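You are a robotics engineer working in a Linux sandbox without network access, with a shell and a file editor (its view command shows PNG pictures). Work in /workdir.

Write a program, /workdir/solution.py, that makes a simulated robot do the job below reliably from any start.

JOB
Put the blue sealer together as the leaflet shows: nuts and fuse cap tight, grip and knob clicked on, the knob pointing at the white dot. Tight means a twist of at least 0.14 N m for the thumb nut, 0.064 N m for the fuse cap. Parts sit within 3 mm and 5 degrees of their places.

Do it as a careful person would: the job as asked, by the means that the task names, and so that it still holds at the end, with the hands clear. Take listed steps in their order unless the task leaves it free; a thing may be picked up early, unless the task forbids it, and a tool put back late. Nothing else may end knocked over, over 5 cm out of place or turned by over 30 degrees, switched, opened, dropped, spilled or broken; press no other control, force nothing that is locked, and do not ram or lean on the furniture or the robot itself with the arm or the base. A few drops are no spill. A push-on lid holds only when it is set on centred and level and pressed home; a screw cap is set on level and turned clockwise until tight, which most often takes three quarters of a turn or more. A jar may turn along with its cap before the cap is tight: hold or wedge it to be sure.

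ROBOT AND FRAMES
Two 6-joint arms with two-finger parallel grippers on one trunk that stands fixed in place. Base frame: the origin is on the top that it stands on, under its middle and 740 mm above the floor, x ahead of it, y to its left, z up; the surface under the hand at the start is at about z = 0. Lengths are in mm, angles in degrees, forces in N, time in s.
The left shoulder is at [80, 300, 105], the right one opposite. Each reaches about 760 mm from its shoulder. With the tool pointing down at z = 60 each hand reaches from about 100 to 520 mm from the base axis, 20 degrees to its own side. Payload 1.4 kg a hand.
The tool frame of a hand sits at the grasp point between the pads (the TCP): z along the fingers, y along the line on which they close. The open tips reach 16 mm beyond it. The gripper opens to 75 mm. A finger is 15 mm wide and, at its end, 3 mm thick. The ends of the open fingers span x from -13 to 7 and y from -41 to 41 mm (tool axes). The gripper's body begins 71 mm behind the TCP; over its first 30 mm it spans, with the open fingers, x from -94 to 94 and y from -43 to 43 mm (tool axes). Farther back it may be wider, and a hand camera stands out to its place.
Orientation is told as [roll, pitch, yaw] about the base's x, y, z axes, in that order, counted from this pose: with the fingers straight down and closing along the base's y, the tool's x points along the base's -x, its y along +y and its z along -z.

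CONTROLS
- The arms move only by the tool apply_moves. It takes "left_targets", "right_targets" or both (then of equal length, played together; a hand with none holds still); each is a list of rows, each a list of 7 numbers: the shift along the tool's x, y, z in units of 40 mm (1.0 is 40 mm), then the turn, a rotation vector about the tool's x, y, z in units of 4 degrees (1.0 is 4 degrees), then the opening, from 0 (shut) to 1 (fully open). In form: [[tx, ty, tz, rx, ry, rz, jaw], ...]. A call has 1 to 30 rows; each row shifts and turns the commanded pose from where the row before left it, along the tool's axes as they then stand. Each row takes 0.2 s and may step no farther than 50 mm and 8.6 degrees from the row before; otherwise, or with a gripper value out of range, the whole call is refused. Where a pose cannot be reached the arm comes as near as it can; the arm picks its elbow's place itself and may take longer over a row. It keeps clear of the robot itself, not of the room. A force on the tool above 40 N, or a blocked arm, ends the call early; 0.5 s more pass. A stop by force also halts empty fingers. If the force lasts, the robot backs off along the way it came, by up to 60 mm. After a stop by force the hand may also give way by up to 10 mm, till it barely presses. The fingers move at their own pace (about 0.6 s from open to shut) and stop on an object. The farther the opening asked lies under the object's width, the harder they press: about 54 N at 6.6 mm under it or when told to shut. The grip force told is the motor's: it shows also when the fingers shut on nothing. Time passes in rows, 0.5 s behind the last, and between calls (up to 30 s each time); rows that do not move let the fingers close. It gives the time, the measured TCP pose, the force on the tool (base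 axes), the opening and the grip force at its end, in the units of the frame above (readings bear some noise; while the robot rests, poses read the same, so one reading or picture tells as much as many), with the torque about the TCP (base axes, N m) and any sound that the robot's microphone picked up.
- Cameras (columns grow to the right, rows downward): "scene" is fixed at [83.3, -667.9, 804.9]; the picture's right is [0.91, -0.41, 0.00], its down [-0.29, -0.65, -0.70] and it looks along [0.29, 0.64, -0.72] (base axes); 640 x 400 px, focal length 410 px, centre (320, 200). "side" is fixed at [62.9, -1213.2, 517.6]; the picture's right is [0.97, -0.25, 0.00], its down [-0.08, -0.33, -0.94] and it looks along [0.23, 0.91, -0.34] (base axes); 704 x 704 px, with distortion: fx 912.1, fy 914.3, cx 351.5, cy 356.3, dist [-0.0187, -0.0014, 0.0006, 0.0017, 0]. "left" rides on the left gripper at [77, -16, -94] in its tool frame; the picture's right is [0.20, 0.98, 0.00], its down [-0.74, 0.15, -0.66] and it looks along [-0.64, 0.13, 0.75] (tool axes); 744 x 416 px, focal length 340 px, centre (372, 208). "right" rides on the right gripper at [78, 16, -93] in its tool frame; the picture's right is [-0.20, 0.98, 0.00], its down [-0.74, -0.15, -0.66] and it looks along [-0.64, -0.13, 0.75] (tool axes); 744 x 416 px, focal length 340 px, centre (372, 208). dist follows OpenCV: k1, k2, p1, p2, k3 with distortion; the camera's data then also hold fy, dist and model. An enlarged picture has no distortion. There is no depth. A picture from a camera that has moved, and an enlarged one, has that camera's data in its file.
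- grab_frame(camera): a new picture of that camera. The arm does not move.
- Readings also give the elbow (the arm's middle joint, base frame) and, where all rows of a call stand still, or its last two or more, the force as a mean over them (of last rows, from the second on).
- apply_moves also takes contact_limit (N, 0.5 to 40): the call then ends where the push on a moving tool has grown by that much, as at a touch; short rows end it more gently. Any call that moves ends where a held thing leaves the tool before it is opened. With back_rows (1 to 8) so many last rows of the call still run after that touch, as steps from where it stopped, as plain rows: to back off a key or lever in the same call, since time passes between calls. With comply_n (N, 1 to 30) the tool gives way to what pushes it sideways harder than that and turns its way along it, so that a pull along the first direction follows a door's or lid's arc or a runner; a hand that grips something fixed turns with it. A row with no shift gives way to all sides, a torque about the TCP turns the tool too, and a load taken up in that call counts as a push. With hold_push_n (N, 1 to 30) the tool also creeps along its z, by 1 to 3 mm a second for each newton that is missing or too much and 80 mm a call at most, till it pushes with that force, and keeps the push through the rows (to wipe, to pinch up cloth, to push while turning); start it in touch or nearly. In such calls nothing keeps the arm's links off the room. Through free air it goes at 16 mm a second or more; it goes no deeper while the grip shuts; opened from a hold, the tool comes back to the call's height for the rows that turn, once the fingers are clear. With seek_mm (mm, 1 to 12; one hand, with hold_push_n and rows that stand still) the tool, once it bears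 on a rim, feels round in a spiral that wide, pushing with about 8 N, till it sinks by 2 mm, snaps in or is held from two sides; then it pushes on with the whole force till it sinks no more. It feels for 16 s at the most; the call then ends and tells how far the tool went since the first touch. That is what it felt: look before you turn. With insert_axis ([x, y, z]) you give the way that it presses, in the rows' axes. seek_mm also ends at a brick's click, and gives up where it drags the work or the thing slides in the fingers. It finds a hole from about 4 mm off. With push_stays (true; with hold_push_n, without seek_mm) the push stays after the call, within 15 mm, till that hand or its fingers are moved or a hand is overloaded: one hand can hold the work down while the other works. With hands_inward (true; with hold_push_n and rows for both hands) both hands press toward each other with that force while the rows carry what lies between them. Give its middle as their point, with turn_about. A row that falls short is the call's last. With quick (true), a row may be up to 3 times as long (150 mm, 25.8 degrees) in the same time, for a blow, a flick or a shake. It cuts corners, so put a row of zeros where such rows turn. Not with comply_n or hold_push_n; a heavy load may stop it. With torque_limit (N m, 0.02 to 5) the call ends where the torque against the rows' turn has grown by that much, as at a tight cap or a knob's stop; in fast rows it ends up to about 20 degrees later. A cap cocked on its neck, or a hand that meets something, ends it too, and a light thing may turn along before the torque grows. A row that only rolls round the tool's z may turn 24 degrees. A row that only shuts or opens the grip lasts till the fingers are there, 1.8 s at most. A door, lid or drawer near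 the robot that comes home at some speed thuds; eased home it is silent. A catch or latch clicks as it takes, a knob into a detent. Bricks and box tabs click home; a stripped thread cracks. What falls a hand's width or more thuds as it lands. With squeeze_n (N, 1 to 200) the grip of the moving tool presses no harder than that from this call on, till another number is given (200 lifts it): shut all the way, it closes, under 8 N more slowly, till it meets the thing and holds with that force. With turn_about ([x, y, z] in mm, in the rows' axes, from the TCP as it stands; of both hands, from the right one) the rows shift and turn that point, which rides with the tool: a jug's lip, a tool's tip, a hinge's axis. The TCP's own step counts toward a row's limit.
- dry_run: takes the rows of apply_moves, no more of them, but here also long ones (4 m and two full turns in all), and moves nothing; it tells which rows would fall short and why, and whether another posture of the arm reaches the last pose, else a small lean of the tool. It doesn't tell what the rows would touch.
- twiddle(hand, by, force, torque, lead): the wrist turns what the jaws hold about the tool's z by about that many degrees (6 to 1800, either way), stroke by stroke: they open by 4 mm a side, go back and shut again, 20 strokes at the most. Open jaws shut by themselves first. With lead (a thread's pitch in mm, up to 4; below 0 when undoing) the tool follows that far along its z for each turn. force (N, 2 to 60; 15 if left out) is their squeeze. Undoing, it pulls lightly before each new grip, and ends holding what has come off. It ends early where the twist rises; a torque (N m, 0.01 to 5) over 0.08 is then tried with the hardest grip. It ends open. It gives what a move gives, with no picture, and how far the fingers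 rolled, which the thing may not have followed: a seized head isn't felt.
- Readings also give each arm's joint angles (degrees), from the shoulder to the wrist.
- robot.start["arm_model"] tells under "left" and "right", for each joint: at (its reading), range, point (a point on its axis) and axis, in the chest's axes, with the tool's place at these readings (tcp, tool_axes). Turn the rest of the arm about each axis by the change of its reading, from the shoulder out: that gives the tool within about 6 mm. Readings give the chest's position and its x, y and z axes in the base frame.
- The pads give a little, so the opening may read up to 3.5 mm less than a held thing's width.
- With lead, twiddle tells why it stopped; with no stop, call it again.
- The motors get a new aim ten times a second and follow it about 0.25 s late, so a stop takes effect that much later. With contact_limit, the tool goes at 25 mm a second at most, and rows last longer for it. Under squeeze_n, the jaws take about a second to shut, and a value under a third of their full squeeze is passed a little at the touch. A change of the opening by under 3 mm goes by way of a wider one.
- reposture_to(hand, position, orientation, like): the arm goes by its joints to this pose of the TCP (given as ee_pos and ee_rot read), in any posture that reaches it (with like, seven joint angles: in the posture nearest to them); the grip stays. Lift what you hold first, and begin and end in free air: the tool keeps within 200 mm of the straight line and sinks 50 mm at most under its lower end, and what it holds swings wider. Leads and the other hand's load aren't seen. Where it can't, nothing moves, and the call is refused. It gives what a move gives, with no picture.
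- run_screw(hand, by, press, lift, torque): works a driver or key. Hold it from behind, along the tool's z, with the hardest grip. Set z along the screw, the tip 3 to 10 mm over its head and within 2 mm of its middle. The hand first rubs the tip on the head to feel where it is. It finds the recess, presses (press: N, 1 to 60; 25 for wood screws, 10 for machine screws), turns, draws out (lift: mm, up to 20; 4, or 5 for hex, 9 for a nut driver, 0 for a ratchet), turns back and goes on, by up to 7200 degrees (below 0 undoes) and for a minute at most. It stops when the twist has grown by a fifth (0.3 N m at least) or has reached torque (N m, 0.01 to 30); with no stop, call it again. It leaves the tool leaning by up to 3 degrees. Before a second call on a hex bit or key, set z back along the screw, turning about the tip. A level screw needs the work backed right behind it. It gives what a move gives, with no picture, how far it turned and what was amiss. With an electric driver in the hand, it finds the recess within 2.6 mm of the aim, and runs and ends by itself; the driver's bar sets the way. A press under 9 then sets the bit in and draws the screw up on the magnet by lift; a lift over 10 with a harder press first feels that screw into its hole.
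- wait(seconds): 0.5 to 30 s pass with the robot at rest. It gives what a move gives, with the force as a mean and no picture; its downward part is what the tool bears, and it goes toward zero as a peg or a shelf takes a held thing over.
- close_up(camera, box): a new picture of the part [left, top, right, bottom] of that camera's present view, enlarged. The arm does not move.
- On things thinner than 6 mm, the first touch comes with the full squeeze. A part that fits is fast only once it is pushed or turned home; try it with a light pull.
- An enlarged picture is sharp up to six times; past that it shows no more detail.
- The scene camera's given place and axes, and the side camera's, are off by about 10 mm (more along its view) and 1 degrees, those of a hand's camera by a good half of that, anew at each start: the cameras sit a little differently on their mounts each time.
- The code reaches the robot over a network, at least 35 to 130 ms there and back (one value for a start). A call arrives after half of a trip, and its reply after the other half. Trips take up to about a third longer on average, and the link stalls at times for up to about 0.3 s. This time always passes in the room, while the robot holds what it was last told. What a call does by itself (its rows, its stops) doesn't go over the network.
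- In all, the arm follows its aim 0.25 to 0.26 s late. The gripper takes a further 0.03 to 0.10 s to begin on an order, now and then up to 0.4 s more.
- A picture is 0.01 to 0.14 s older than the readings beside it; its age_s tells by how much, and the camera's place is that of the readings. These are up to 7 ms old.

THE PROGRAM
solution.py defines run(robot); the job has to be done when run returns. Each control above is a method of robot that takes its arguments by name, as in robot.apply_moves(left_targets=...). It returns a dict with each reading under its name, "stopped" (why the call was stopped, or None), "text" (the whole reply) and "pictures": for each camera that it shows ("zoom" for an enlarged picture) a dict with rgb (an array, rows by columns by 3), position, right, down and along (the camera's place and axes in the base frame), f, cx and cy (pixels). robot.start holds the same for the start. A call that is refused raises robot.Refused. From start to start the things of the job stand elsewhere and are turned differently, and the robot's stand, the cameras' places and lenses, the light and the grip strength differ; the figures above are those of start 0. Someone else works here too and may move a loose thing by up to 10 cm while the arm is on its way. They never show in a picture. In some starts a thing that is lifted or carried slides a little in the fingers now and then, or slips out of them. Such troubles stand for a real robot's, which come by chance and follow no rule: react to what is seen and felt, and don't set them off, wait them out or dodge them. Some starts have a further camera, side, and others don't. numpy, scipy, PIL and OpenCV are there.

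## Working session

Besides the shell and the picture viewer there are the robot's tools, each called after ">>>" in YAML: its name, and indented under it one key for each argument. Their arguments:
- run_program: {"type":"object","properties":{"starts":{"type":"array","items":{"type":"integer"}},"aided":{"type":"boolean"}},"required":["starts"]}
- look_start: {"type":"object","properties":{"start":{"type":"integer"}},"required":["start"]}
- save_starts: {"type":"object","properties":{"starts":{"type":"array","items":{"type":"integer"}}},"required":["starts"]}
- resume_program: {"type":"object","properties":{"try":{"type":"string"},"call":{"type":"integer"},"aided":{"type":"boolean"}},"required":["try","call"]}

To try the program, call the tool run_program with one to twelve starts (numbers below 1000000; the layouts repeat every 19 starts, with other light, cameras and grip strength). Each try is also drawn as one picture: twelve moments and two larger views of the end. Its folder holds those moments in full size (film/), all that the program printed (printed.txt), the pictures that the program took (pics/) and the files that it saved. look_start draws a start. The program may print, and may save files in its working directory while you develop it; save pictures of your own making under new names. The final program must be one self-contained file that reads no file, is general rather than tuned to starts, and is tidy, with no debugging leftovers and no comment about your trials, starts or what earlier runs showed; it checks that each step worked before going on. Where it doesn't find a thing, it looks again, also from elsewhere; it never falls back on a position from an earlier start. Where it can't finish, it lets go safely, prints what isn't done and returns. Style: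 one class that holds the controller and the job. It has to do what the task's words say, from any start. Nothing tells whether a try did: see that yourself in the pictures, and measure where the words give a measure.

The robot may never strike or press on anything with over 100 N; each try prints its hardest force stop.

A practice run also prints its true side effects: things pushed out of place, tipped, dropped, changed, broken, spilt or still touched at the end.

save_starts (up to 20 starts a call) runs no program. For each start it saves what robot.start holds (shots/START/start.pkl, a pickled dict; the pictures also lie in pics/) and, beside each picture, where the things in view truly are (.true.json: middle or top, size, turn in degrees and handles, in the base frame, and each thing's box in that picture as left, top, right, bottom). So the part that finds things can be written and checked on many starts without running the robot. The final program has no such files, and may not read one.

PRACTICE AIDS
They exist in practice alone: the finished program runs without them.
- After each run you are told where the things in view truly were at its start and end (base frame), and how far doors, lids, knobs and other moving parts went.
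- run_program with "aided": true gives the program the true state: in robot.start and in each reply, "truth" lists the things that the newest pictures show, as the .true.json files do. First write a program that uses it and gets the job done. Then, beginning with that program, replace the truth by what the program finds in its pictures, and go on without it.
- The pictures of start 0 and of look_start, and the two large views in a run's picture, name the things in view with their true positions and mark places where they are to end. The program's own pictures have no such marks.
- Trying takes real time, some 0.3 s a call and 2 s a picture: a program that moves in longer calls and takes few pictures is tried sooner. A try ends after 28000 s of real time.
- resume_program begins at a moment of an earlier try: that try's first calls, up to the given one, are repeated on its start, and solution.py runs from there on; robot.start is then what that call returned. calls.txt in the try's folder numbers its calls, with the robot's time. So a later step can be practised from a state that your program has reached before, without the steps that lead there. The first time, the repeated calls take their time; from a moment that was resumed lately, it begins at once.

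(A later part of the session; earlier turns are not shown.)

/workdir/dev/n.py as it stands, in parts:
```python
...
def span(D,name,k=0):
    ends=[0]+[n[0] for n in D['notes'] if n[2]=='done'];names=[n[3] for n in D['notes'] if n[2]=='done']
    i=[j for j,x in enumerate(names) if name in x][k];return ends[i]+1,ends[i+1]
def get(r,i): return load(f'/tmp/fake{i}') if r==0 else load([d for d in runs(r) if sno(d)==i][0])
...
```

```bash
cd /workdir; cat src/c_models.py; cat src/e_find.py; cat src/f_plan.py
```

```text
# ---------------------------------------------------------------- models

def hand_bodies(opening):
    """The fingers and the gripper's body in the tool's frame."""
    tip = [(3.8, 0, 16.3), (-4.7, 0, 16.3), (5.55, 2.75, 15), (-4.7, 2.75, 15)]
    knee = [(8.4, 0.1, -11.9), (5.9, 7.35, -11.9), (-27.3, 0.1, -11.9), (-27.3, 6.35, -11.9)]
    root = [(6.95, 3.25, -50.9), (6.95, 22.6, -50.9), (-62.7, 3.25, -50.9), (-62.7, 12, -50.9)]
    slide = [(x, y, z) for x, wide in ((9, 24), (-95, 12)) for y in (1.5, wide) for z in (-53, -72)]
    bodies = [box((-95, 24), (-46, 46), (-90, -67))]
    for side in (1, -1):
        for corners, tint in ((tip + knee, "black"), (knee + root, "black"), (slide, None)):
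            bodies.append(solid(np.add(corners, (0, opening / 2, 0)) * (1, side, 1), tint))
    return bodies


def base_bodies():
    """The sealer's base. Origin: on its top, midway between the terminals; x to the hinge, y to the back."""
    bodies = [box((-125, 165), (-40, 39.9), (-47.5, 0), "blue", 4.3), box((-85, 85.9), (-88, -30), (-47.5, 0), "blue", 4.3),
              box((-73, 73), (-9.6, 9.6), (0, 4)), rod((-58, -62, 0), 7.95, 0, 16, "unblue", 0.3),
              disc((-58, -62, 16), 3.75), rod((55, -62, 0), 2.95, 0, 11.5, "any", 1),
              disc((55, -82, 0), 2.5, "white"), disc((5, -72, 0.3), 4, "red")]
    for side in (-1, 1):
        cheek = [(145 + 12 * np.cos(a), y * side, 27.7 + 12 * np.sin(a)) for a in np.linspace(0, np.pi, 19) for y in (15, 23)]
        bodies += [rod((92 * side, 0, 0), 7.9, 0, 8, "white", 0.4), rod((92 * side, 0, 0), 2.4, 8, 24.4, "brass", 0.7),
                   rod((0, 25.5 * side, 0), 2.4, 0, 18.6, "any", 0.7),
                   rod((52 * side, 25.5, 0), 2.4, 0, 6.2, "any", 1), rod((52 * side, -25.5, 0), 2.4, 0, 6.2, "any", 1),
                   box((145 + 12 * side, 145 + 15.5 * side), (-15, 15), (0, 27)),
                   solid(cheek + [(x, y * side, 0) for x in (133, 157) for y in (15, 23)], "any", creases=True),
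                   disc((145, 15 * side, 27.7), 3.5, axis=Y), disc((145, 23 * side, 27.7), 3.5, axis=Y)]
    return bodies


BASE, BASE_HEIGHT = base_bodies(), 50
BASE_TOP = grid([-125, -60, 20, 90, 160], [-85, -40, 0, 40], [0])
LINK_BODIES = {1: [box((-38, 38), (-38, 38), (-20, 300))], 2: [box((-35, 280), (-38, 38), (-35, 98))],
               3: [box((-35, 105), (-38, 38), (-110, 0))], 6: [box((-98, 0), (-50, 50), (-205, -67)), box((0, 104), (-42, 42), (-135, -78))]}
STAND = [box((-55, 55), (-55, 55), (0, 900))] + [box((15, 108), (y - 48, y + 48), (0, 145)) for y in (-300, 300)]

LEAFLET = [box((0, 1), (-210, 210), (6, 307), "white"), box((2, 160), (-150, 150), (0, 305))]
LEANING = turn(Y, 30)
NEXT_PLACE = [box((0, 200), (-500, 0), (0, 320))]
BOARD = [box((-100, 100), (-55, 55), (0, 8), "tan", 0.7), rod((-60, -30, 0), 8.7, 8, 20, "any", 0.4, creases=True),
         box((39.5, 60), (-23, 8), (8, 20), "any", creases=True), box((46, 54), (-45.5, -34), (8, 13.4), "any")] + [
    box((x - 4.8, x + 4.8), (20.5, 50), (8, 19.1), "any", creases=True) for x in (-55.3, 55.3)]
UP, TIP = np.array([0, 0, 1.0]), 16.3
PINCH = shift(z=TIP - 4)
UPSIDE_DOWN, ON_SIDE, TOPPLED = turn(X, 180), turn(X, 90), turn(Y, 90)


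def along(z, *xs):
    return [(x, 0, z) for x in sorted({*xs, *np.negative(xs)})]


def extent(bodies, pose=SAME):
    """The lowest and the highest corner of the box round a model."""
    corners = np.vstack([apply(pose, body.corners) + way * body.soft for body in bodies for way in (-1, 1)])
    return corners.min(0), corners.max(0)


def grasps_of(bodies, period, long, width, depth, pinches, lying=SAME):
    """The tool's poses for pinching a part across a `width` at one of the `pinches`, from above as it is `lying`, with
    the fingertips `depth` beyond. Also: those poses once the pads have squared the part up, and how awkward they are."""
    low, high = extent(bodies, lying)
    yaws = [0] if period < 360 and lying is SAME else [0, 180] if long or lying is TOPPLED else np.arange(0, 360, 15 if period else 360)
    at, yaw, skew, tilt, lean = grid(range(len(pinches)), yaws, spaced(15 * long, 15), np.arange(-50, 60 - 20 * long, 10), spaced(20, 10)).T
    points = apply(lying, pinches)[at.astype(int)]
    tips, sideways = points[:, Z] - low[Z] - depth * np.cos(np.radians(tilt)), abs(np.sin(np.radians(lean)))
    lowest = (points[:, Z] - low[Z] - depth).clip(1.2, 3.3)
    rise = (np.maximum(lowest, 1.2 + (width / 2 + 5.5) * sideways) + 4.7 * abs(np.sin(np.radians(tilt))) - tips).clip(0)
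    overlap = (high - low)[Z] - tips - rise - width / 2 * sideways
    keep = overlap > 1
    at = inverse(lying) @ shift(*(points + np.outer(rise, UP)).T)
    poses, squared = (at @ turn(Z, yaw + k * skew) @ turn(Y, tilt) @ turn(X, k * lean) @ DOWN @ shift(z=depth - TIP) for k in (1, 0))
    rough = (lean != 0) | (skew != 0) | (lying is not SAME)
    awkward = abs(points[:, X]) * long / 60 + abs(lean) / 8 + abs(skew) / 10 + (4 - overlap).clip(0) + 6 * (depth < 0)
    return [x[keep] for x in (poses, squared, np.full(len(keep), width), rough, awkward)]


def kind_of(name, bodies, period, holds, entry, drop=0.0, rests=None, way=UP, play=2.2, squeeze=200, twist=0.0, clicks=False, pushes=0):
    """A kind of part. It stands on its origin and looks the same after a turn by `period`. It is taken by one of
    its `holds` (see grasps_of), the first of which serves to fit it, and may lie as they or its `rests` say.
    It comes to its place against `way`, can first touch `entry` short of it, is let go `drop` short of it
    and is taken to be there when it is seen less than `play` from it and has clicked or had its `pushes`."""
    low, high = extent(bodies)
    radius, long = (high - low)[1:].max() / 2, bool(high[X] - low[X] > 50)
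    inset = np.eye(3)[X if long else Z] * ((high - low) / 2 - radius).clip(0)
    grasps, squared, widths, rough, awkward = map(np.concatenate, zip(*(grasps_of(bodies, period, long, *hold) for hold in holds)))
    rests = [shift(z=-extent(bodies, rest)[0][Z]) @ rest for rest in rests or [SAME] + [hold[3] for hold in holds[1:]]]
    return SimpleNamespace(
        name=name, bodies=bodies, period=period, width=holds[0][0], entry=entry, drop=drop, rests=rests, way=way, play=play,
        squeeze=squeeze, twist=twist, clicks=clicks, pushes=pushes, long=long, low=low, high=high, middle=(low + high) / 2,
        ends=grid([low[X], high[X]] if long else [0], [0], [0]), turns=turn(Z, np.arange(0, 360, max(period, 15))),
        balls=beads((low + high) / 2 - inset, (low + high) / 2 + inset, radius, int((high - low)[X if long else Z] / radius)),
        grasps=grasps, squared=squared, widths=widths, rough=rough, awkward=awkward)


def round_holds(width, z, depth):
    return [(width, depth, [(0, 0, z)], lying) for lying in (SAME, UPSIDE_DOWN, TOPPLED)]


def lever_bodies():
    lug = [(132 + 11 * np.cos(a), y, 11 - 11 * np.sin(a)) for a in np.linspace(0, np.pi, 19) for y in (-14, 14)]
    return [box((-143, 140.5), (-14, 14), (21, 36), "blue", 3), box((-78, 52), (-6, 6), (3.5, 21), "any", weight=0.5),
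            box((-78, 52), (-6, 6), (0, 3.5), "red"), solid([*lug, *grid((121, 143), (-14, 14), [22])], "any", creases=True),
            rod((-121.5, 0, 0), 3.8, 36, 46, "unblue", 1, weight=4), *(disc((132, y, 11), 3.5, axis=Y, weight=3) for y in (-14, 14))]


STATIONS = (0, 15, 30, 45, 57)
BAR = kind_of("insulating bar", [box((-70, 70), (-7, 7), (0, 14), "red", 0.7)], 180, [(14, 4, along(10, *STATIONS))], 4)
ELEMENT = kind_of(
    "heating element", [box((-84, 84), (-2, 2), (6.6, 7.3), "any", weight=0.3)] + [
        body for x in (-92, 92) for body in (rod((x, 0, 0), 7.9, 0, 8, "red", 0.4), disc((x, 0, 8), 3.2), disc((x, 0, 0), 3.2))], 180,
    [(4, 5, along(7, 0, 18, 36)), (15.8, 3, along(4, 92), UPSIDE_DOWN), (8, 4, along(4, 92), ON_SIDE)], 16.4, drop=7, play=4)
NUT = kind_of(
    "thumb nut", [lathe((0, 0, 0), [(10.4, 8.3), (11, 8.9), (11, 16.4), (10, 18)], "brass"), rod((0, 0, 0), 6.1, 0, 8.3, "brass"),
                  disc((0, 0, 18), 2.8), disc((0, 0, 18), 10, weight=0.5), disc((0, 0, 0), 2.8), disc((0, 0, 0), 6)], 0,
    round_holds(21.4, 13, 4), 9.6, drop=4.6, twist=0.14)
COVER = kind_of(
    "strip cover", [box((-68, 68), (-12.3, 12.3), (0, 17), "tan", 0.1, creases=True), box((-68, 68), (-20.5, 20.5), (0, 1), "tan")], 180,
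    [(24.6, 5, along(10, *STATIONS)), (41, 5, along(1, *STATIONS), UPSIDE_DOWN), (17, 6, np.add(along(8.5, *STATIONS), (0, 9, 0)), ON_SIDE)],
    18.6, rests=[SAME, UPSIDE_DOWN, turn(X, 117)])
STRIP = kind_of(
    "clamp strip", [box((-65, 65), (-10, 10), (0, 8), "grey", 0.3, creases=True)] + [
        disc((x, 0, z), 2.9, weight=3) for x in (-52, 0, 52) for z in (0, 8)], 180,
    [(20, 3, along(6.5, *STATIONS)), (8, 5, along(4, *STATIONS), ON_SIDE)], 17.6, drop=13.6)
FUSE = kind_of("fuse", [rod((0, 0, 0), 2.9, 0.1, 31.9, "grey"), *(disc((0, 0, z), 2.95, weight=2.5) for z in (0, 5.9, 26.1, 32))], 0,
               [(6, 4, [(0, 0, 24)]), (6, 3, [(0, 0, 6)], TOPPLED)], 16, play=5, squeeze=12)
KNOB = kind_of(
    "timer knob", [lathe((0, 0, 0), [(12.9, 2), (12.75, 16), (12.4, 16.5)], "grey", weight=0.4), disc((0, 0, 16.5), 12.6),
                   rod((0, 0, 0), 14.15, 0, 1.9, "any", weight=0.4), disc((0, 0, 0), 3),
                   box((-1.15, 1.15), (-12, -0.1), (16.5, 16.9), "red", weight=3)], 360,
    round_holds(26, 10.5, 4.5), 11.5, drop=2, clicks=True, pushes=4)
CAP = kind_of("fuse cap", [lathe((0, 0, 0), [(9.6, 0.2), (9.7, 18.5), (9.1, 21.6)], "black"), disc((0, 0, 21.6), 9, weight=0.5),
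                           disc((0, 0, 0.2), 4.2, weight=0.5)], 0, round_holds(19.4, 14, 5), 17, drop=2.5, twist=0.064)
LEVER = kind_of("pressure arm", lever_bodies(), 360, [(28, 6, along(29, 0, 20, 40, 60)), (28, 6, along(26, 0, 20, 40, 60), UPSIDE_DOWN)] + [
    (36, 8, along(18, 0, 20, 40), turn(X, roll)) for roll in (90, -90)], 22, rests=[SAME, turn(Y, 2.2) @ UPSIDE_DOWN, ON_SIDE, turn(X, -90)])
PIN = kind_of(
    "hinge pin", [lathe((0, 0, 0), [(8.4, -15), (8.9, -14.5), (8.9, -0.5), (8.4, 0)], "black", axis=X),
                  lathe((0, 0, 0), [(3, 0), (3, 47), (1.5, 49)], "any", axis=X, weight=0.7)], 360,
    [(17.8, 5, [(-8.5, 0, 0)]), (15, -3.6, [(-7.5, 0, 0)], turn(Z, 90)), (17.8, 5, [(-7.5, 0, 0)], turn(Y, -90))], 49, drop=1,
    rests=[turn(Y, 7), turn(Y, -90)], way=np.array([0, -1.0, 0]), play=4, pushes=1)
PIN.turns = turn(X, spaced(45, 15))
GRIP = kind_of("palm grip", [lathe((0, 0, 0), [(19.2, 13.4), (19.6, 15), (19.6, 20.7), (16.9, 23.5), (8, 25.2), (1, 26)], "black"),
                             rod((0, 0, 0), 15.4, 0, 13.4, "black"), disc((0, 0, 0), 4, weight=0.5)], 0,
               round_holds(39.2, 17, 8), 10, drop=2, play=3, clicks=True, pushes=4)
PEG, HINGE = shift(-121.5, 0, 36), shift(145, -23, 27.7) @ turn(Z, 90)

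# The leaflet's steps: each part with its place on the base.
STEPS = [(BAR, SAME), (ELEMENT, shift(z=8)), (NUT, shift(92, 0, 16)), (NUT, shift(-92, 0, 16)), (COVER, SAME),
         (STRIP, shift(0, 25.5, 1)), (STRIP, shift(0, -25.5, 1)), (NUT, shift(0, 25.5, 9)), (NUT, shift(0, -25.5, 9)),
         (FUSE, shift(-58, -62)), (KNOB, shift(55, -62)), (CAP, shift(-58, -62, 15.2)), (LEVER, shift(13, 0, 16.9)),
         (PIN, HINGE), (GRIP, shift(13, 0, 16.9) @ PEG)]


def pointed(view, pose):
    """The knob's pose, turned so that its pointer lies where a picture shows red."""
    poses = pose @ turn(Z, np.arange(0, 360, 4))
    colours = sample(view.rgb, project(view, apply(poses, grid([0], np.arange(-9, -3), [16.8]))))
    pose = poses[cv2.GaussianBlur((np.log(colours + 8) @ TINTS["red"]).mean(1), (1, 5), 0).argmax()]
    pointer, score = fit([view], KNOB.bodies[-1:], pose, (1.5, 1.5, 0.1, 0.1, 0.1, 12), 5)
    return pose @ turn(Z, yaw_of(inverse(pose) @ pointer) * (score > 0.4))


def jostled(views, kind, pose, blur, shifts, turns):
    """The best of the poses that come from shifting a part and turning it about its middle, and its score."""
    pivot = shift(*apply(pose, kind.middle)[0])
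    motions = nudge(np.c_[np.repeat(shifts, len(turns), 0), np.tile(turns, (len(shifts), 1))])
    return search(views, kind.bodies, pose, step_between(pose, pivot @ motions @ inverse(pivot) @ pose), max(blur, 1))


def centred(kind, pose, middle):
    return shift(*middle - apply(pose, kind.middle)[0]) @ pose


def identify(views, kind, guess):
    """How a part lies that may have come to rest in any way, from a picture from above and one from aside.
    Gives its pose and how well they show it."""
    middle, eye = apply(guess, kind.middle)[0], place_of(views[0].camera)
    pixel, found = views[0].focal / length(eye - middle), []
    for rest in kind.rests:
        yaws = yaw_of(guess) + np.array([0, 180]) if kind.long else np.arange(0, 360, 360 if abs(rest[Z, Z]) > 0.9 else 15)
        shifts = grid(spaced(14, 2), spaced(14, 2), spaced(20, 20)) @ np.array([(1, 0, 0), (0, 1, 0), unit(eye - middle)])
        coarse = [jostled(views[:1], kind, centred(kind, turn(Z, yaw) @ rest, middle), 1.2 * pixel, shifts, np.outer(spaced(6 * kind.long, 1.5), UP))
                  for yaw in yaws]
        for pose, _ in sorted(coarse, key=lambda result: -result[1])[:2]:
            sight, across = unit(eye - apply(pose, kind.middle)[0]), unit(np.cross(UP, pose[:3, X if kind.long else Z] + 1e-3))
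            pose = jostled(views, kind, pose, 1.5 * pixel, np.outer(spaced(40, 2), sight), np.outer(spaced(36 * kind.long, 2), across))[0]
            for size in (2, 1):
                pose = jostled(views, kind, pose, 0.7 * size * pixel, grid(*[spaced(size, size)] * 3), np.zeros((1, 3)))[0]
                pose = fit(views, kind.bodies, pose, (4, 4, 4, 8, 8, 8), max(4, size * pixel))[0]
            pose = pointed(views[0], pose) if kind is KNOB and pose[Z, Z] > 0.9 else pose
            fits = [fit([view], kind.bodies, pose, (1.5, 1.5, 1.5, 1, 1, 1), max(4, pixel))[0] for view in views]
            found.append((fits[0], np.mean([likeness(view, kind.bodies, seen) for view, seen in zip(views, fits)])))
    pose, score = max(found, key=lambda result: result[1])
    return settled(kind, pose, eye), score


def settled(kind, pose, eye):
    """The pose, moved along the line of sight and laid flat if that is nearly how it would rest on the table."""
    middle, rest = apply(pose, kind.middle)[0], max(kind.rests, key=lambda rest: rest[Z, :3] @ pose[Z, :3])
    if not kind.long and abs(pose[Z, Z]) < 0.7:
        pose, rest = pose @ turn(Z, np.degrees(np.arctan2(-pose[Z, Y], -pose[Z, X]))), kind.rests[-1]
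    flat = turn(Z, yaw_of(pose @ inverse(rest))) @ rest
    height = apply(flat, kind.middle)[0, Z]
    if abs(middle[Z] - height) > 8 or length(step_between(flat, pose)[3 + kind.long:]) > (5 if kind.long else 25):
        return pose
    return centred(kind, flat, middle + (eye - middle) * (height - middle[Z]) / (eye - middle)[Z])


def between_pads(in_hand, grasp):
    """How a part can sit between flat pads: as a grasp says, but for a shift along them and a turn about their axis."""
< truncated lines 213-323 >
...n

    def sweep(self, views, area, count):
        """Adds pictures of a part of the table, about `count` with each hand."""
        cells = grid(*(np.arange(low + 20, high - 10, 25) for low, high in area), [0])
        cells[(self.gaps(cells + 25 * UP, 0, self.parts, floor=False) < 0) & (length(cells - place_of(self.base)) < 185), Z] = BASE_HEIGHT
        for hand in sorted(SIDES, key=lambda hand: abs(self.joints(hand) - PARKED).max() < 8):
            mine = cells[:, 1] * SIDES[hand] > -60
            for _ in range(round(2 * count * mine.mean())):
                views.append(self.look_round(hand, cells[mine], self.coverage(views, cells[mine]) ** 2))

    def survey(self):
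        """Finds the leaflet, the wall, the board and the parts."""
        views, self.fixtures = self.survey_views, []
        self.limits[:, 1] = -600, max(self.limits[1, 1], self.base[1, 3] + 300)
        for _ in range(4):
            leaflet, wall = self.find_leaflet(self.screened(views)), self.find_wall(self.screened(views))
            if leaflet is not None and wall is not None:
                break
            self.sweep(views, self.work_area() + [(0, 0), (300, 150)], 1)
        else:
            raise Setback("the leaflet or the wall was not found")
        self.fixtures.append((LEAFLET, leaflet))
        self.limits[1, :2] = leaflet[0, 3] + 200, wall
        self.sweep(views, self.work_area(), 4)
        for least in (0.6, 0.5, 0.4):
            boards = [] if self.board is not None else self.spot(self.screened(views), BOARD, SAME, 360, self.work_area())
            if boards and boards[0][1] > 0.45:
                self.fixtures.append((BOARD, boards[0][0]))
            self.find_parts(views, (LEVER, BAR, ELEMENT, GRIP, NUT, COVER, STRIP, KNOB, CAP, PIN), self.work_area(), least)
            self.recalibrate(views)
            if self.board is not None:
                next(part for part in self.parts if part.kind is FUSE).pose = self.board @ shift(-60, -30, 8)
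            if all(part.pose is not None for part in self.parts):
                break
            self.sweep(views, self.work_area(), 2)
        self.limits[0, Z] = 0
        self.first_places = [(part.kind, part.middle()) for part in self.parts if part.pose is not None]

    def refind(self, view, part, reaches):
        """The pose of a part that lies near where it was, and how well the picture shows it. While that is poor,
        the search goes on with the next of its `reaches`."""
        kind, best = part.kind, (part.pose, -np.inf)
        view, = self.screened([view], [part])
        pixel = fineness(view, part.pose)
        for reach in reaches:
            pose = part.pose
            for size in (reach / 6, reach / 18):
                shifts, turns = grid(spaced(6.1 * size, size), spaced(6.1 * size, size), [0]), np.outer(spaced(4.1 * size * kind.long, size), UP)
                pose = jostled([view], kind, pose, 0.6 * size * pixel, shifts, turns)[0]
            pose = pointed(view, pose) if kind is KNOB and pose[Z, Z] > 0.9 else pose
            pose = fit([view], kind.bodies, pose, (3, 3, 0.3, 0.4, 0.4, 4), max(4, 1.2 * pixel), axes=SAME)[0]
            score = likeness(view, kind.bodies, pose)
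            best = (pose, score) if score > best[1] + 0.15 else best
            if best[1] > 0.65:
                break
        return best

    def examine(self, part, hand):
        """Has a close look at a part from above, to make sure of it and of how it lies."""
        kind = part.kind
        points = apply(part.pose, grid(*np.linspace(kind.low - 6, kind.high + 6, 3).T))
        framed = points + (25 if part.fallen else 12) * unit(points - points.mean(0))
        self.park(OTHER[hand])
        self.jaw[hand] = FULL_OPENING
        self.go(hand, self.vantage(hand, points, (190, 270))[0])
        views = [self.look(hand, framed)]
        if part.fallen:
            self.go(hand, self.vantage(hand, points, (190, 300), crossing=[unit(place_of(views[0].camera) - part.middle())])[0])
            views.append(self.look(hand, framed))
            self.note("guess", kind.name, part.pose, [v.n for v in views], self.base)
            found = [identify(self.screened(views, [part]), kind, part.pose)]
        else:
            found = [self.refind(views[0], part, [12, 24])]
            if kind is LEVER:
                part.pose = part.pose @ turn(Z, 180)
                found.append(self.refind(views[0], part, [12, 24]))
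        part.pose, score = max(found, key=lambda result: result[1])
        self.note("examined", kind.name, [result[1] for result in found], [v.n for v in views], part.pose, part.middle(), part.pose[Z, :3])
        if score < 0.35 - 0.05 * self.doubts(kind, part.pose) and (kind is not FUSE or part.fallen or self.setbacks > 1):
            self.mistakes.append((kind, part.middle()))
            part.lose(fallen=False)
        return part.pose is not None

    def locate(self, kind):
        """The loose parts of a kind. One that is missing is looked for where it was lost and, if need be, everywhere."""
        parts, views = [part for part in self.parts if part.kind is kind], []
        for reach, least in ((130, 0.5), (160, 0.4), (250, 0.4), (900, 0.45), (900, 0.4), (900, 0.3)):
            lost = [part for part in parts if part.pose is None and part.lost_at is not None]
            if any(part.pose is not None for part in parts) and (reach > 250 or not lost):
                break
            area = self.work_area()
            if lost:
                area = (lost[0].lost_at[:2, None] + [-reach, reach]).clip(area[:, :1], area[:, 1:])
            self.jaw = dict.fromkeys(SIDES, FULL_OPENING)
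            self.sweep(views, area, 1 + reach // 250)
            self.find_parts(views, [kind], area, least, any(reach <= 250 or part.grasp is not None for part in lost))
            for part in lost:
                part.fallen |= part.pose is None
        if all(part.pose is None for part in parts):
            raise Setback(f"the {kind.name} was not found")
        return [part for part in parts if part.pose is not None]

    # -------- planning

    def toil(self, hand, tools, lift):
        """How hard it is for a hand to be at each of some poses and to lift from there."""
        steep = -tools[..., 2, 2] > 0.57
        toil, tools = np.full(steep.shape, np.inf), tools[steep]
        joints = joints_for(self.roots[hand], tools)
        leeway = np.min([self.leeway(hand, joints), self.leeway(hand, joints_for(self.roots[hand], shift(*lift) @ tools))]
                        + [abs(joints - posture).max(1) - 8 for posture in self.refused[hand]], 0)
        tilt = np.degrees(np.arccos(-tools[:, 2, 2].clip(-1, 1)))
        toil[steep] = np.where(leeway > 4, (tilt / 25) ** 2 + (1 - leeway / 20).clip(0) ** 2 + (joints[:, 5] / 150) ** 2, np.inf)
        return toil

    def rate(self, hand, tools, extra, openings, lifts, part):
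        """The costs of some poses of the tool, if the hand keeps clear of all but a part after each of the lifts.
        Only the most promising are worked out. After setbacks chance has a say, so that other ways are tried."""
        toil = self.toil(hand, tools, lifts[-1]) + extra + self.random.random(tools.shape[:-2]) * min(self.setbacks / 2, 2)
        costs, ranked = np.full(toil.shape, np.inf), np.argsort(toil, axis=None)[:np.isfinite(toil).sum()]
        for first in range(0, len(ranked), 400):
            some = np.unravel_index(ranked[first:first + 400], toil.shape)
            clear = np.min([self.clearance(hand, joints_for(self.roots[hand], shift(*lift) @ tools[some]),
                                           np.broadcast_to(openings, toil.shape)[some], (), [part], PARKED) for lift in lifts], 0)
            costs[some] = toil[some] + np.where(clear > 0.3, 2 / clear.clip(1), np.inf)
            if np.isfinite(costs).sum() > 100:
                break
        return costs

    def options(self, hand, part, pose, lifts, room, extra=0.0):
        """For each grasp, the cost at the best of a part's like poses, with `room` beside the part, and that pose."""
        kind = part.kind
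        poses = pose @ kind.turns
        costs = self.rate(hand, poses[:, None] @ kind.grasps, kind.awkward / 2 + extra, kind.widths + 2 * room, lifts, part)
        return costs.min(0), poses[costs.argmin(0)]

    def taking(self, hand, part, pose):
        return self.options(hand, part, pose, np.outer([0, 20], UP), 4)

    def fitting(self, hand, part, goal):
        """The options at a part's goal. The hand's camera has to see the base there, so it should not face away from it."""
        kind, tools = part.kind, (goal @ part.kind.turns)[:, None] @ part.kind.grasps
        blind = ((tools[..., :3, X] * (BASE_TOP.mean(0) - place_of(tools))).sum(-1) / 90).clip(0)
        lifts = np.outer([kind.drop, kind.entry + 8], self.base[:3, :3] @ kind.way)
        return self.options(hand, part, self.base @ goal, lifts, 2, np.where(kind.rough, np.inf, blind))

    def resting_places(self, part, rest):
        """Poses on the table where a part may be set down, well clear of all else."""
        kind, middle = part.kind, 0.6 * self.base[1, 3]
        x, y, yaw = self.random.uniform((130, middle - 300, 0), (480, middle + 300, 360), (700, 3)).T
        poses = shift(x, y) @ turn(Z, yaw) @ rest
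        gaps = self.gaps(apply(poses, kind.balls[:, :3]), kind.balls[:, 3], [part], floor=False).min(1)
        return poses[(gaps > 22) & (y > self.base[1, 3] - 330)][:200]

    def meeting(self, hand, part, grasp, other):
        """A low posture in which a hand holds a part by one grasp so that the other hand can take it by another."""
        kind, poses = part.kind, shift(*self.random.uniform((170, -220, 70), (450, 220, 240), (12000, 3)).T)
        poses[:, :3, :3] = Rotation.from_quat(self.random.normal(size=(len(poses), 4))).as_matrix()
        postures = {who: np.array([joints_for(self.roots[who], poses @ tool @ shift(z=-back)) for back in (0, 55)])
                    for who, tool in ((hand, grasp), (OTHER[hand], other))}
        leeway = np.min([self.leeway(who, joints).min(0) for who, joints in postures.items()], 0)
        over_base = self.gaps(place_of(poses) * [1, 1, 0], 0, self.parts, floor=False) < 60
        load = np.c_[apply(inverse(grasp), kind.balls[:, :3]), kind.balls[:, 3]]
        for i in np.argsort(np.where(leeway > 10, poses[:, Z, 3] - 3 * leeway.clip(0, 25) + 50 * over_base, np.inf))[:min(60, (leeway > 10).sum())]:
            arms = [arm_balls(who, self.roots[who], joints[:1, i], kind.width + 10) for who, joints in postures.items()]
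            if apart(*arms[0], arms[1][0][0], arms[1][1])[0] > -1 and all(
                    self.clearance(who, joints[:, i], FULL_OPENING, load if who == hand else (), [part], PARKED).min() > 18
                    for who, joints in postures.items()):
                return postures[hand][0, i]
        return None

    def handover(self, hand, part, costs, onward):
        """The best way for a hand to take a part and pass it to the other, given what each grasp costs either."""
        kind, pairs = part.kind, []
        turned, second = grid(range(len(kind.turns)), np.flatnonzero(np.isfinite(onward))).astype(int).T
        others = kind.turns[turned] @ kind.grasps[second]
        middles, radii = hand_balls(OTHER[hand], kind.widths[second] + 12)
        for first in np.argsort(costs)[:min(16, np.isfinite(costs).sum())]:
            mine, sizes = hand_balls(hand, kind.widths[first] + 8)
            room = apart(apply(others, middles), radii, apply(kind.squared[first], mine), sizes)
            total = costs[first] + onward[second] + np.where(room > 0.5, 8 / room.clip(1), np.inf)
            pairs += [(total[i], first, i) for i in np.argsort(total)[:3] if np.isfinite(total[i])]
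        for cost, first, i in sorted(pairs)[:12]:
            posture = self.meeting(hand, part, kind.squared[first], others[i])
            if posture is not None:
                return SimpleNamespace(cost=cost, grasp=first, posture=posture, turned=kind.turns[turned[i]], second=second[i])
        return None

    def plan(self, parts, goal):
        """Which of some like parts to take next, with which hand and grasp, and where to put it: at its goal or,
        where a new grasp does better, on the table or into the other hand. None if there is no way."""
        kind, plans = parts[0].kind, []
        fits = {hand: self.fitting(hand, parts[0], goal) for hand in SIDES}
        takes = {(part, hand): self.taking(hand, part, part.pose) for part in parts for hand in SIDES}
        toppled = [part for part in parts if part.pose[Z, Z] < 0.7 and kind is not PIN]
        unsure = toppled if kind is KNOB else []

        def consider(puts, extra, final):
            for (part, hand), (costs, poses) in takes.items():
                total = costs + puts[hand][0] + (np.inf if final and part in unsure else extra)
                best = total.argmin()
                plans.append(SimpleNamespace(cost=total[best], part=part, hand=hand, grasp=best, start=poses[best],
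                                             end=puts[hand][1][best], final=final, passing=None))

        def roughly(hand, costs):
            best = np.argsort(costs)[:40]
            tools = (places[:, None] @ kind.turns[::2 - kind.long])[:, :, None] @ kind.grasps[best]
            return (self.toil(hand, tools, 20 * UP) + costs[best]).min((1, 2))

        consider(fits, 0, True)
        if min(plan.cost for plan in plans) > 4 and kind is not FUSE:
            places = self.resting_places(parts[0], kind.rests[0])
            there = np.min([roughly(hand, costs) for (_, hand), (costs, _) in takes.items()], 0)
            onward = np.min([roughly(hand, fits[hand][0]) for hand in SIDES], 0)
            for place in places[np.argsort(there + onward.clip(0, 20))[:5]]:
                puts = {hand: self.taking(hand, parts[0], place) for hand in SIDES}
                consider(puts, 1.5 + min(20, *((puts[hand][0] + fits[hand][0]).min() for hand in SIDES)), False)
        for (part, hand), (costs, poses) in takes.items():
            if min(plan.cost for plan in plans) > costs.min() + 9 and (part in toppled or kind is FUSE):
                onward, ends = fits[OTHER[hand]]
                spare = np.where(kind.rough | (kind is FUSE), np.inf, 6 + kind.awkward + 3 * (1 + kind.grasps[:, Z, Z]))
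                passing = self.handover(hand, part, costs, spare if part in unsure else np.minimum(onward, spare))
                if passing is not None:
                    plans.append(SimpleNamespace(
                        cost=passing.cost + 6, part=part, hand=hand, grasp=passing.grasp, start=poses[passing.grasp],
                        end=ends[passing.second], final=np.isfinite(onward[passing.second]) and part not in unsure, passing=passing))
        return min((plan for plan in plans if np.isfinite(plan.cost)), key=lambda plan: plan.cost, default=None)
```

```bash
cd /workdir/dev; cat sb.py tr.py mi.py v.py n.py; ls; ls /workdir; cat x11.py drops.py
```

```text
from n import *
# setbacks with call numbers, per start
for d in runs(int(sys.argv[1])):
    if sys.argv[2:] and str(sno(d)) not in sys.argv[2:]: continue
    D=pickle.load(open(d+'/dev.pkl','rb'));out=[];i=0;last=None
    for n in D['notes']:
        if n[2]=='done': i+=1
        if n[2]=='setback':
            w=n[3][9:-2].replace('the ','').replace(' arm was stopped','').replace('does not','!').replace(' was not ',' !').replace(' is not where it was',' moved')[:44]
            out.append(f"{n[0]}" if w==last else f"| {i}:{w} {n[0]}");last=w
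    print(sno(d),' '.join(out[:40]))
from n import *
r,s,a,b=map(int,sys.argv[1:5]);names=sys.argv[5:]
D=get(r,s)
last={}
ns={}
for n in D['notes']:
    if n[2] not in KINDS and n[2] not in('arrive','base'): ns.setdefault(n[0],[]).append(n)
for i,(name,k,rep) in enumerate(D['log'],1):
    if not a<=i<=b: continue
    ch=''
    for t in rep.get('truth') or []:
        if any(x in t['name'] for x in names):
            key=(tuple(t['centre']),t.get('yaw'),t.get('tilt'))
            if key not in last.setdefault(t['name'],set()): ch+=f" {t['name'].split()[-1]}{[round(c) for c in t['centre']]}y{t.get('yaw'):.0f}t{t.get('tilt',0):.0f}";last[t['name']].add(key)
    if name=='apply_moves':
        h='left' if 'left_targets' in k else 'right'
        print(i,h[0],len(k[h+'_targets']),round(rep['time']),np.round(rep[h+'_ee_pos']),np.round(rep[h+'_ee_rot']),np.round(rep[h+'_wrist_force']),rep[h+'_grip_width'],rep.get('heard') or '',(rep['stopped'] or '')[:70],[x for x in rep if 'reach' in x or 'leant' in x] or '',ch)
    elif ch: print(i,name,ch)
    for n in ns.get(i,[]):
        print('      >',*[(round(float(x),2) if isinstance(x,float) else [round(float(y),2) for y in x] if isinstance(x,list) else x) for x in n[2:] if not(isinstance(x,np.ndarray) and x.ndim>1 or isinstance(x,list) and isinstance(x[0],int) or x is None)])
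"""mi.py RUN START a b : in-hand measures against truth"""
from n import *
r,s,a,b=map(int,sys.argv[1:5]);D=get(r,s)
def tr(i,name):
    for j in range(i-1,max(i-6,0),-1):
        T=D['log'][j][2].get('truth')
        if T:
            B=[t for t in T if t['name']=='sealer base'];P=[t for t in T if t['name']==name]
            if B and P:
                base=shift(*B[0]['centre'][:2])@turn(Z,B[0]['yaw'])@shift(-20,24,50)
                return [(apply(inverse(base),[p['centre']])[0].round(1),round((p['yaw']-B[0]['yaw']+180)%360-180),round(p.get('tilt',0))) for p in P]
    return []
for n in D['notes']:
    if not a<=n[0]<=b: continue
    if n[2]=='load':
        k=KINDS[n[3]];mid=apply(inverse(n[8])@n[7],k.middle)[0];t=min(tr(n[0],n[3]),key=lambda t:length(t[0]-mid),default=None)
        rep=next(D['log'][j][2] for j in range(n[0]-1,0,-1) if 'left_wrist_force' in D['log'][j][2])
        print(n[0],'load',round(n[4],2),n[5],np.round(n[9],2).tolist(),'est',mid,round(yaw_of(inverse(n[8])@n[7]),1),'true',*(t or ()),'F',np.round(max(rep['left_wrist_force'],rep['right_wrist_force'],key=lambda f:length(f))))
    elif n[2]=='misses': print('       miss',np.round(n[3:5],1))
    elif n[2] in('setback','plan','gripped','inspect','done','rub','rubbed','drag'): print(n[0],*[(round(float(x),2) if isinstance(x,float) else x) for x in n[2:] if not(isinstance(x,np.ndarray) and x.ndim>1 or isinstance(x,list))])
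from t4 import *
# last truth of every part, in the base frame, against its goal
def alltruth(D): return [(k+1,r['truth']) for k,(_,_,r) in enumerate(D['log']) if r.get('truth')]
def final(D,upto=1e9):
    T=[t for t in alltruth(D) if t[0]<=upto];out=[]
    for kind,goal in STEPS:
        best=None
        for n,things in T[::-1]:
            b=[t for t in things if t['name']=='sealer base']
            if not b: continue
            B=shift(*b[0]['centre'][:2])@turn(Z,b[0]['yaw'])@shift(-20,24,50)
            want=apply(goal,kind.middle)[0]
            c=[(apply(inverse(B),t['centre'])[0]-want,t) for t in things if t['name']==kind.name]
            c=[x for x in c if length(x[0])<24]
            if c: d,t=min(c,key=lambda x:length(x[0]));best=(n,d,t,b[0]);break
        if best:
            n,d,t,b=best;yaw=(t['yaw']-b['yaw']-yaw_of(goal)+(kind.period or 1)/2)%(kind.period or 1)-(kind.period or 1)/2
            out.append(f"{kind.name.split()[-1]}[{d[0]:.1f},{d[1]:.1f},{d[2]:.1f}]"+(f"y{yaw:.0f}" if kind.period and abs(yaw)>1 else '')+(f"t{t['tilt']}" if t['tilt']>1 else ''))
        else: out.append(kind.name.split()[-1]+'?')
    return out
if __name__=='__main__':
    for d in runs(int(sys.argv[1])):
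        if sys.argv[2:] and str(sno(d)) not in sys.argv[2:]: continue
        D=pickle.load(open(d+'/dev.pkl','rb'));print(sno(d),*final(D))
from u import *
np.set_printoptions(precision=1)
def notes(D,a=0,b=1e9,skip=()):
    arr=[]
    for n in D['notes']:
        if not a<=n[0]<=b or n[2] in skip or n[2] in KINDS: continue
        if n[2]=='arrive':
            if n[3]==0: arr.append('|')
            arr.append(f'{n[4]:.1f}');continue
        if arr: print('   arr',' '.join(arr));arr=[]
        if n[2]=='misses': print('    miss',np.round(n[3:5],1),n[5]);continue
        if n[2]=='table' and n[3] is None: continue
        print(n[0],round(n[1]),*[(round(float(x),2) if isinstance(x,float) else [round(float(y),2) for y in x] if isinstance(x,list) else x) for x in n[2:] if not(isinstance(x,np.ndarray) and x.ndim>1 or isinstance(x,list) and isinstance(x[0],int) or x is None)])
KINDS={k.name:k for k,_ in STEPS}
def pic(D,n,scale=1,which=(1,3)):
    V={v.n:v for v in D['views']};poses=[x for x in n[4:] if isinstance(x,np.ndarray) and x.ndim==2]
    if n[2]=='before': return [overlay(V[n[6]],[(KINDS[n[3]].bodies,poses[0])],scale)]
    return [overlay(V[k],[(BASE,poses[1]),(KINDS[n[3]].bodies,poses[0])],scale) for j,k in enumerate(n[6]) if j in which]
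def span(D,name,k=0):
    ends=[0]+[n[0] for n in D['notes'] if n[2]=='done'];names=[n[3] for n in D['notes'] if n[2]=='done']
    i=[j for j,x in enumerate(names) if name in x][k];return ends[i]+1,ends[i+1]
def get(r,i): return load(f'/tmp/fake{i}') if r==0 else load([d for d in runs(r) if sno(d)==i][0])
def show(D,ns,name='s',scale=1,cols=2,which=(1,3)):
    sheet([im for n in D['notes'] if n[2] in('load','inspect','before') and n[0] in ns for im in pic(D,n,1,which)],cols,name,scale)

def calls(D,a,b,off=0):
    for i,(name,k,r) in enumerate(D['log'],1+off):
        if a<=i<=b and name=='apply_moves':
            h='left' if 'left_targets' in k else 'right'
            print(i,h[0],len(k[h+'_targets']),r['time'],r[h+'_ee_pos'],r[h+'_ee_rot'],r[h+'_wrist_force'],r[h+'_grip_width'],r[h+'_grasp_force'],r.get('heard') or '',(r['stopped'] or '')[:70],[x for x in r if 'reach' in x] or '')
if __name__=='__main__':
    D=get(int(sys.argv[1]),int(sys.argv[2]));A=sys.argv[3:]
    a,b=(0,1e9) if not A else map(int,A[:2]) if A[0].isdigit() else span(D,A[0],int((A+[0])[1]));notes(D,a,b,('base',))
__pycache__
a.py
acq.py
armerr.py
armerr2.py
armerr7.pkl
base5.pkl
base7.pkl
be.pkl
be.py
build.py
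c1.py
c2.py
c3.py
c4.py
cache
cal.pkl
cal_base.py
cal_base2.py
cal_base3.py
cal_base4.py
cal_finger.py
cal_parts.py
calib.py
cams5.pkl
d1.py
d2.py
drops.py
ds.py
e1.py
ed.py
f1.py
f2.py
fake.py
fr.py
g.py
harness.py
j1.py
k1.py
k2.py
k3.py
k4.py
kin.py
lf.py
lib.py
lk.py
lv.py
mi.py
mk.sh
mkcache.py
mkseq.py
mkset.py
models.py
n.py
o.py
o2.py
p1.py
p2.py
p3.py
p4.py
pp.py
q.py
r.py
rob.py
room.pkl
sb.py
seq.pkl
set.pkl
sight.pkl
sq.py
src_020
src_021
src_022
src_023
sv.py
t.py
t1.py
t2.py
t3.py
t4.py
t5.py
top.py
tr.py
tri.py
tri2.py
u.py
util.py
v.py
vis.py
w.py
wl.py
x1.py
x10.py
x11.py
x2.py
x3.py
x4.py
x5.py
x6.py
x7.py
x8.py
x9.py
__pycache__
dev
pics
runs
shots
solution.py
src
start0
truth_tab.py
def experiment(s):
    install = s.install
    def f(kind, goal):
        t = s.reply['time']
        install(kind, goal); s.note('done', kind.name, True); s.times.append(f"{kind.name.split()[-1]}{s.reply['time'] - t:.0f}")
    s.install, s.times = f, []
    look = s.look
    def g(*a, **k):
        if s.reply['time'] > 2600: raise Enough
        return look(*a, **k)
    s.look = g
    try: s.assemble()
    except Enough: print('ENOUGH')
    print(*s.times)
def dropping(s, plan):
    """plan: {step index: 't' or 'b'}; the load is let fall on the way once"""
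    insert = s.insert; rng = np.random.default_rng(s.number + 100)
    def f(hand, goal):
        where = plan.pop(s.step, None)
        if where:
            part = s.load[hand]; there = s.tool_for(hand, goal, 0)
            for _ in range(300):
                if where == 'b': t = shift(*rng.normal(size=2) * 14, part.kind.entry + rng.uniform(8, 30)) @ there
                else:
                    t = s.tool(hand).copy(); t[:3, 3] += np.r_[(place_of(there) - place_of(t))[:2] * rng.uniform(0, .7) + rng.normal(size=2) * 25, rng.uniform(15, 60)]
                    if s.gaps(place_of(t)[None] * [1, 1, 0], 0, s.parts, False)[0] < 10: continue
                t = t @ nudge([0, 0, 0, *rng.normal(size=3) * (5 if where == 'b' else 16)]); j = joints_for(s.roots[hand], t)
                if s.leeway(hand, j) > 6 and s.clearance(hand, j, s.opening(hand) + 10, s.load_balls(hand))[0] > 5: break
            s.go(hand, j); w = s.opening(hand); s.grip(hand, w + 12); s.note('dropped', part.kind.name, where, place_of(s.tool(hand))); s.grip(hand, 0)
        return insert(hand, goal)
    s.insert = f
class Enough(Exception): pass
def steps(s, which, tries=4, most=280):
    look = s.look
    def f(*a, **k):
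        if s.reply['time'] > s.until: raise Enough
        return look(*a, **k)
    s.look = f
    for s.step in which:
        kind, goal = STEPS[s.step]; t = time.process_time(); s.until = s.reply['time'] + most
        try: ok = s.persist(lambda: s.install(kind, goal), goal, tries)
        except Enough: ok = None
        except Exception: traceback.print_exc(); ok = None
        print('==', kind.name, ok, round(s.reply['time']), round(time.process_time() - t), flush=True)
        s.until = 1e9; s.note('done', kind.name, ok)
        if not ok: s.setbacks = 0; s.persist(lambda: s.recover(goal), goal, 1)
```

```bash
cd /workdir/dev; export OMP_NUM_THREADS=1; python sb.py 23; python -c "
from n import *
D=get(23,35);print(span(D,'pressure'))
"
```

```text
31 | 0:left: out of reach 144 | 0:insulating bar ! go in 343 | 0:insulating bar !caught 360 | 4:strip cover ! sit right 873 | 8:thumb nut ! sit right 1225 | 8:thumb nut !caught 1250 | 8:thumb nut slipped out of right hand 1296
32 | 11:fuse cap ! go in 1271 | 12:pressure arm slipped out of left hand 1389
33 | 0:insulating bar ! go in 218 419 | 7:thumb nut ! go in 1268
34 
35 | 13:hinge pin ! go in 1269 1354 | 13:right: out of reach 1356 | 13:hinge pin ! go in 1452 1543 1634 1725 1820
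36 | 11:fuse cap ! go in 1093 | 12:pressure arm ! go in 1353 1461 | 13:hinge pin could not be taken in a way that s 1632 | 13:left: stopped in row 5 (left hand): force on 1716
37 | 0:insulating bar slipped out of left hand 66 | 0:insulating bar !caught 85 | 0:insulating bar ! go in 270 | 11:right: out of reach 1168 | 14:palm grip ! sit in fingers as it should 1444 | 14:palm grip ! sit right 1548
42 | 10:timer knob ! sit right 1063 | 13:hinge pin has shifted too far in fingers 1344 | 14:base !made out 1508
45 | 4:there is no free way 439 | 7:fingers lost thumb nut 757
47 | 5:clamp strip slipped out of left hand 634 | 5:base !made out 665 | 5:base !found 673 675 | 5:clamp strip moved 681 | 5:base !made out 706 736 765 792 821 | 5:base !found 829 831
48 | 12:pressure arm ! sit right 1139 1246 | 13:right: stopped in row 3 (right hand): force  1359
49 | 14:left: out of reach 1347
(979, 1075)
```

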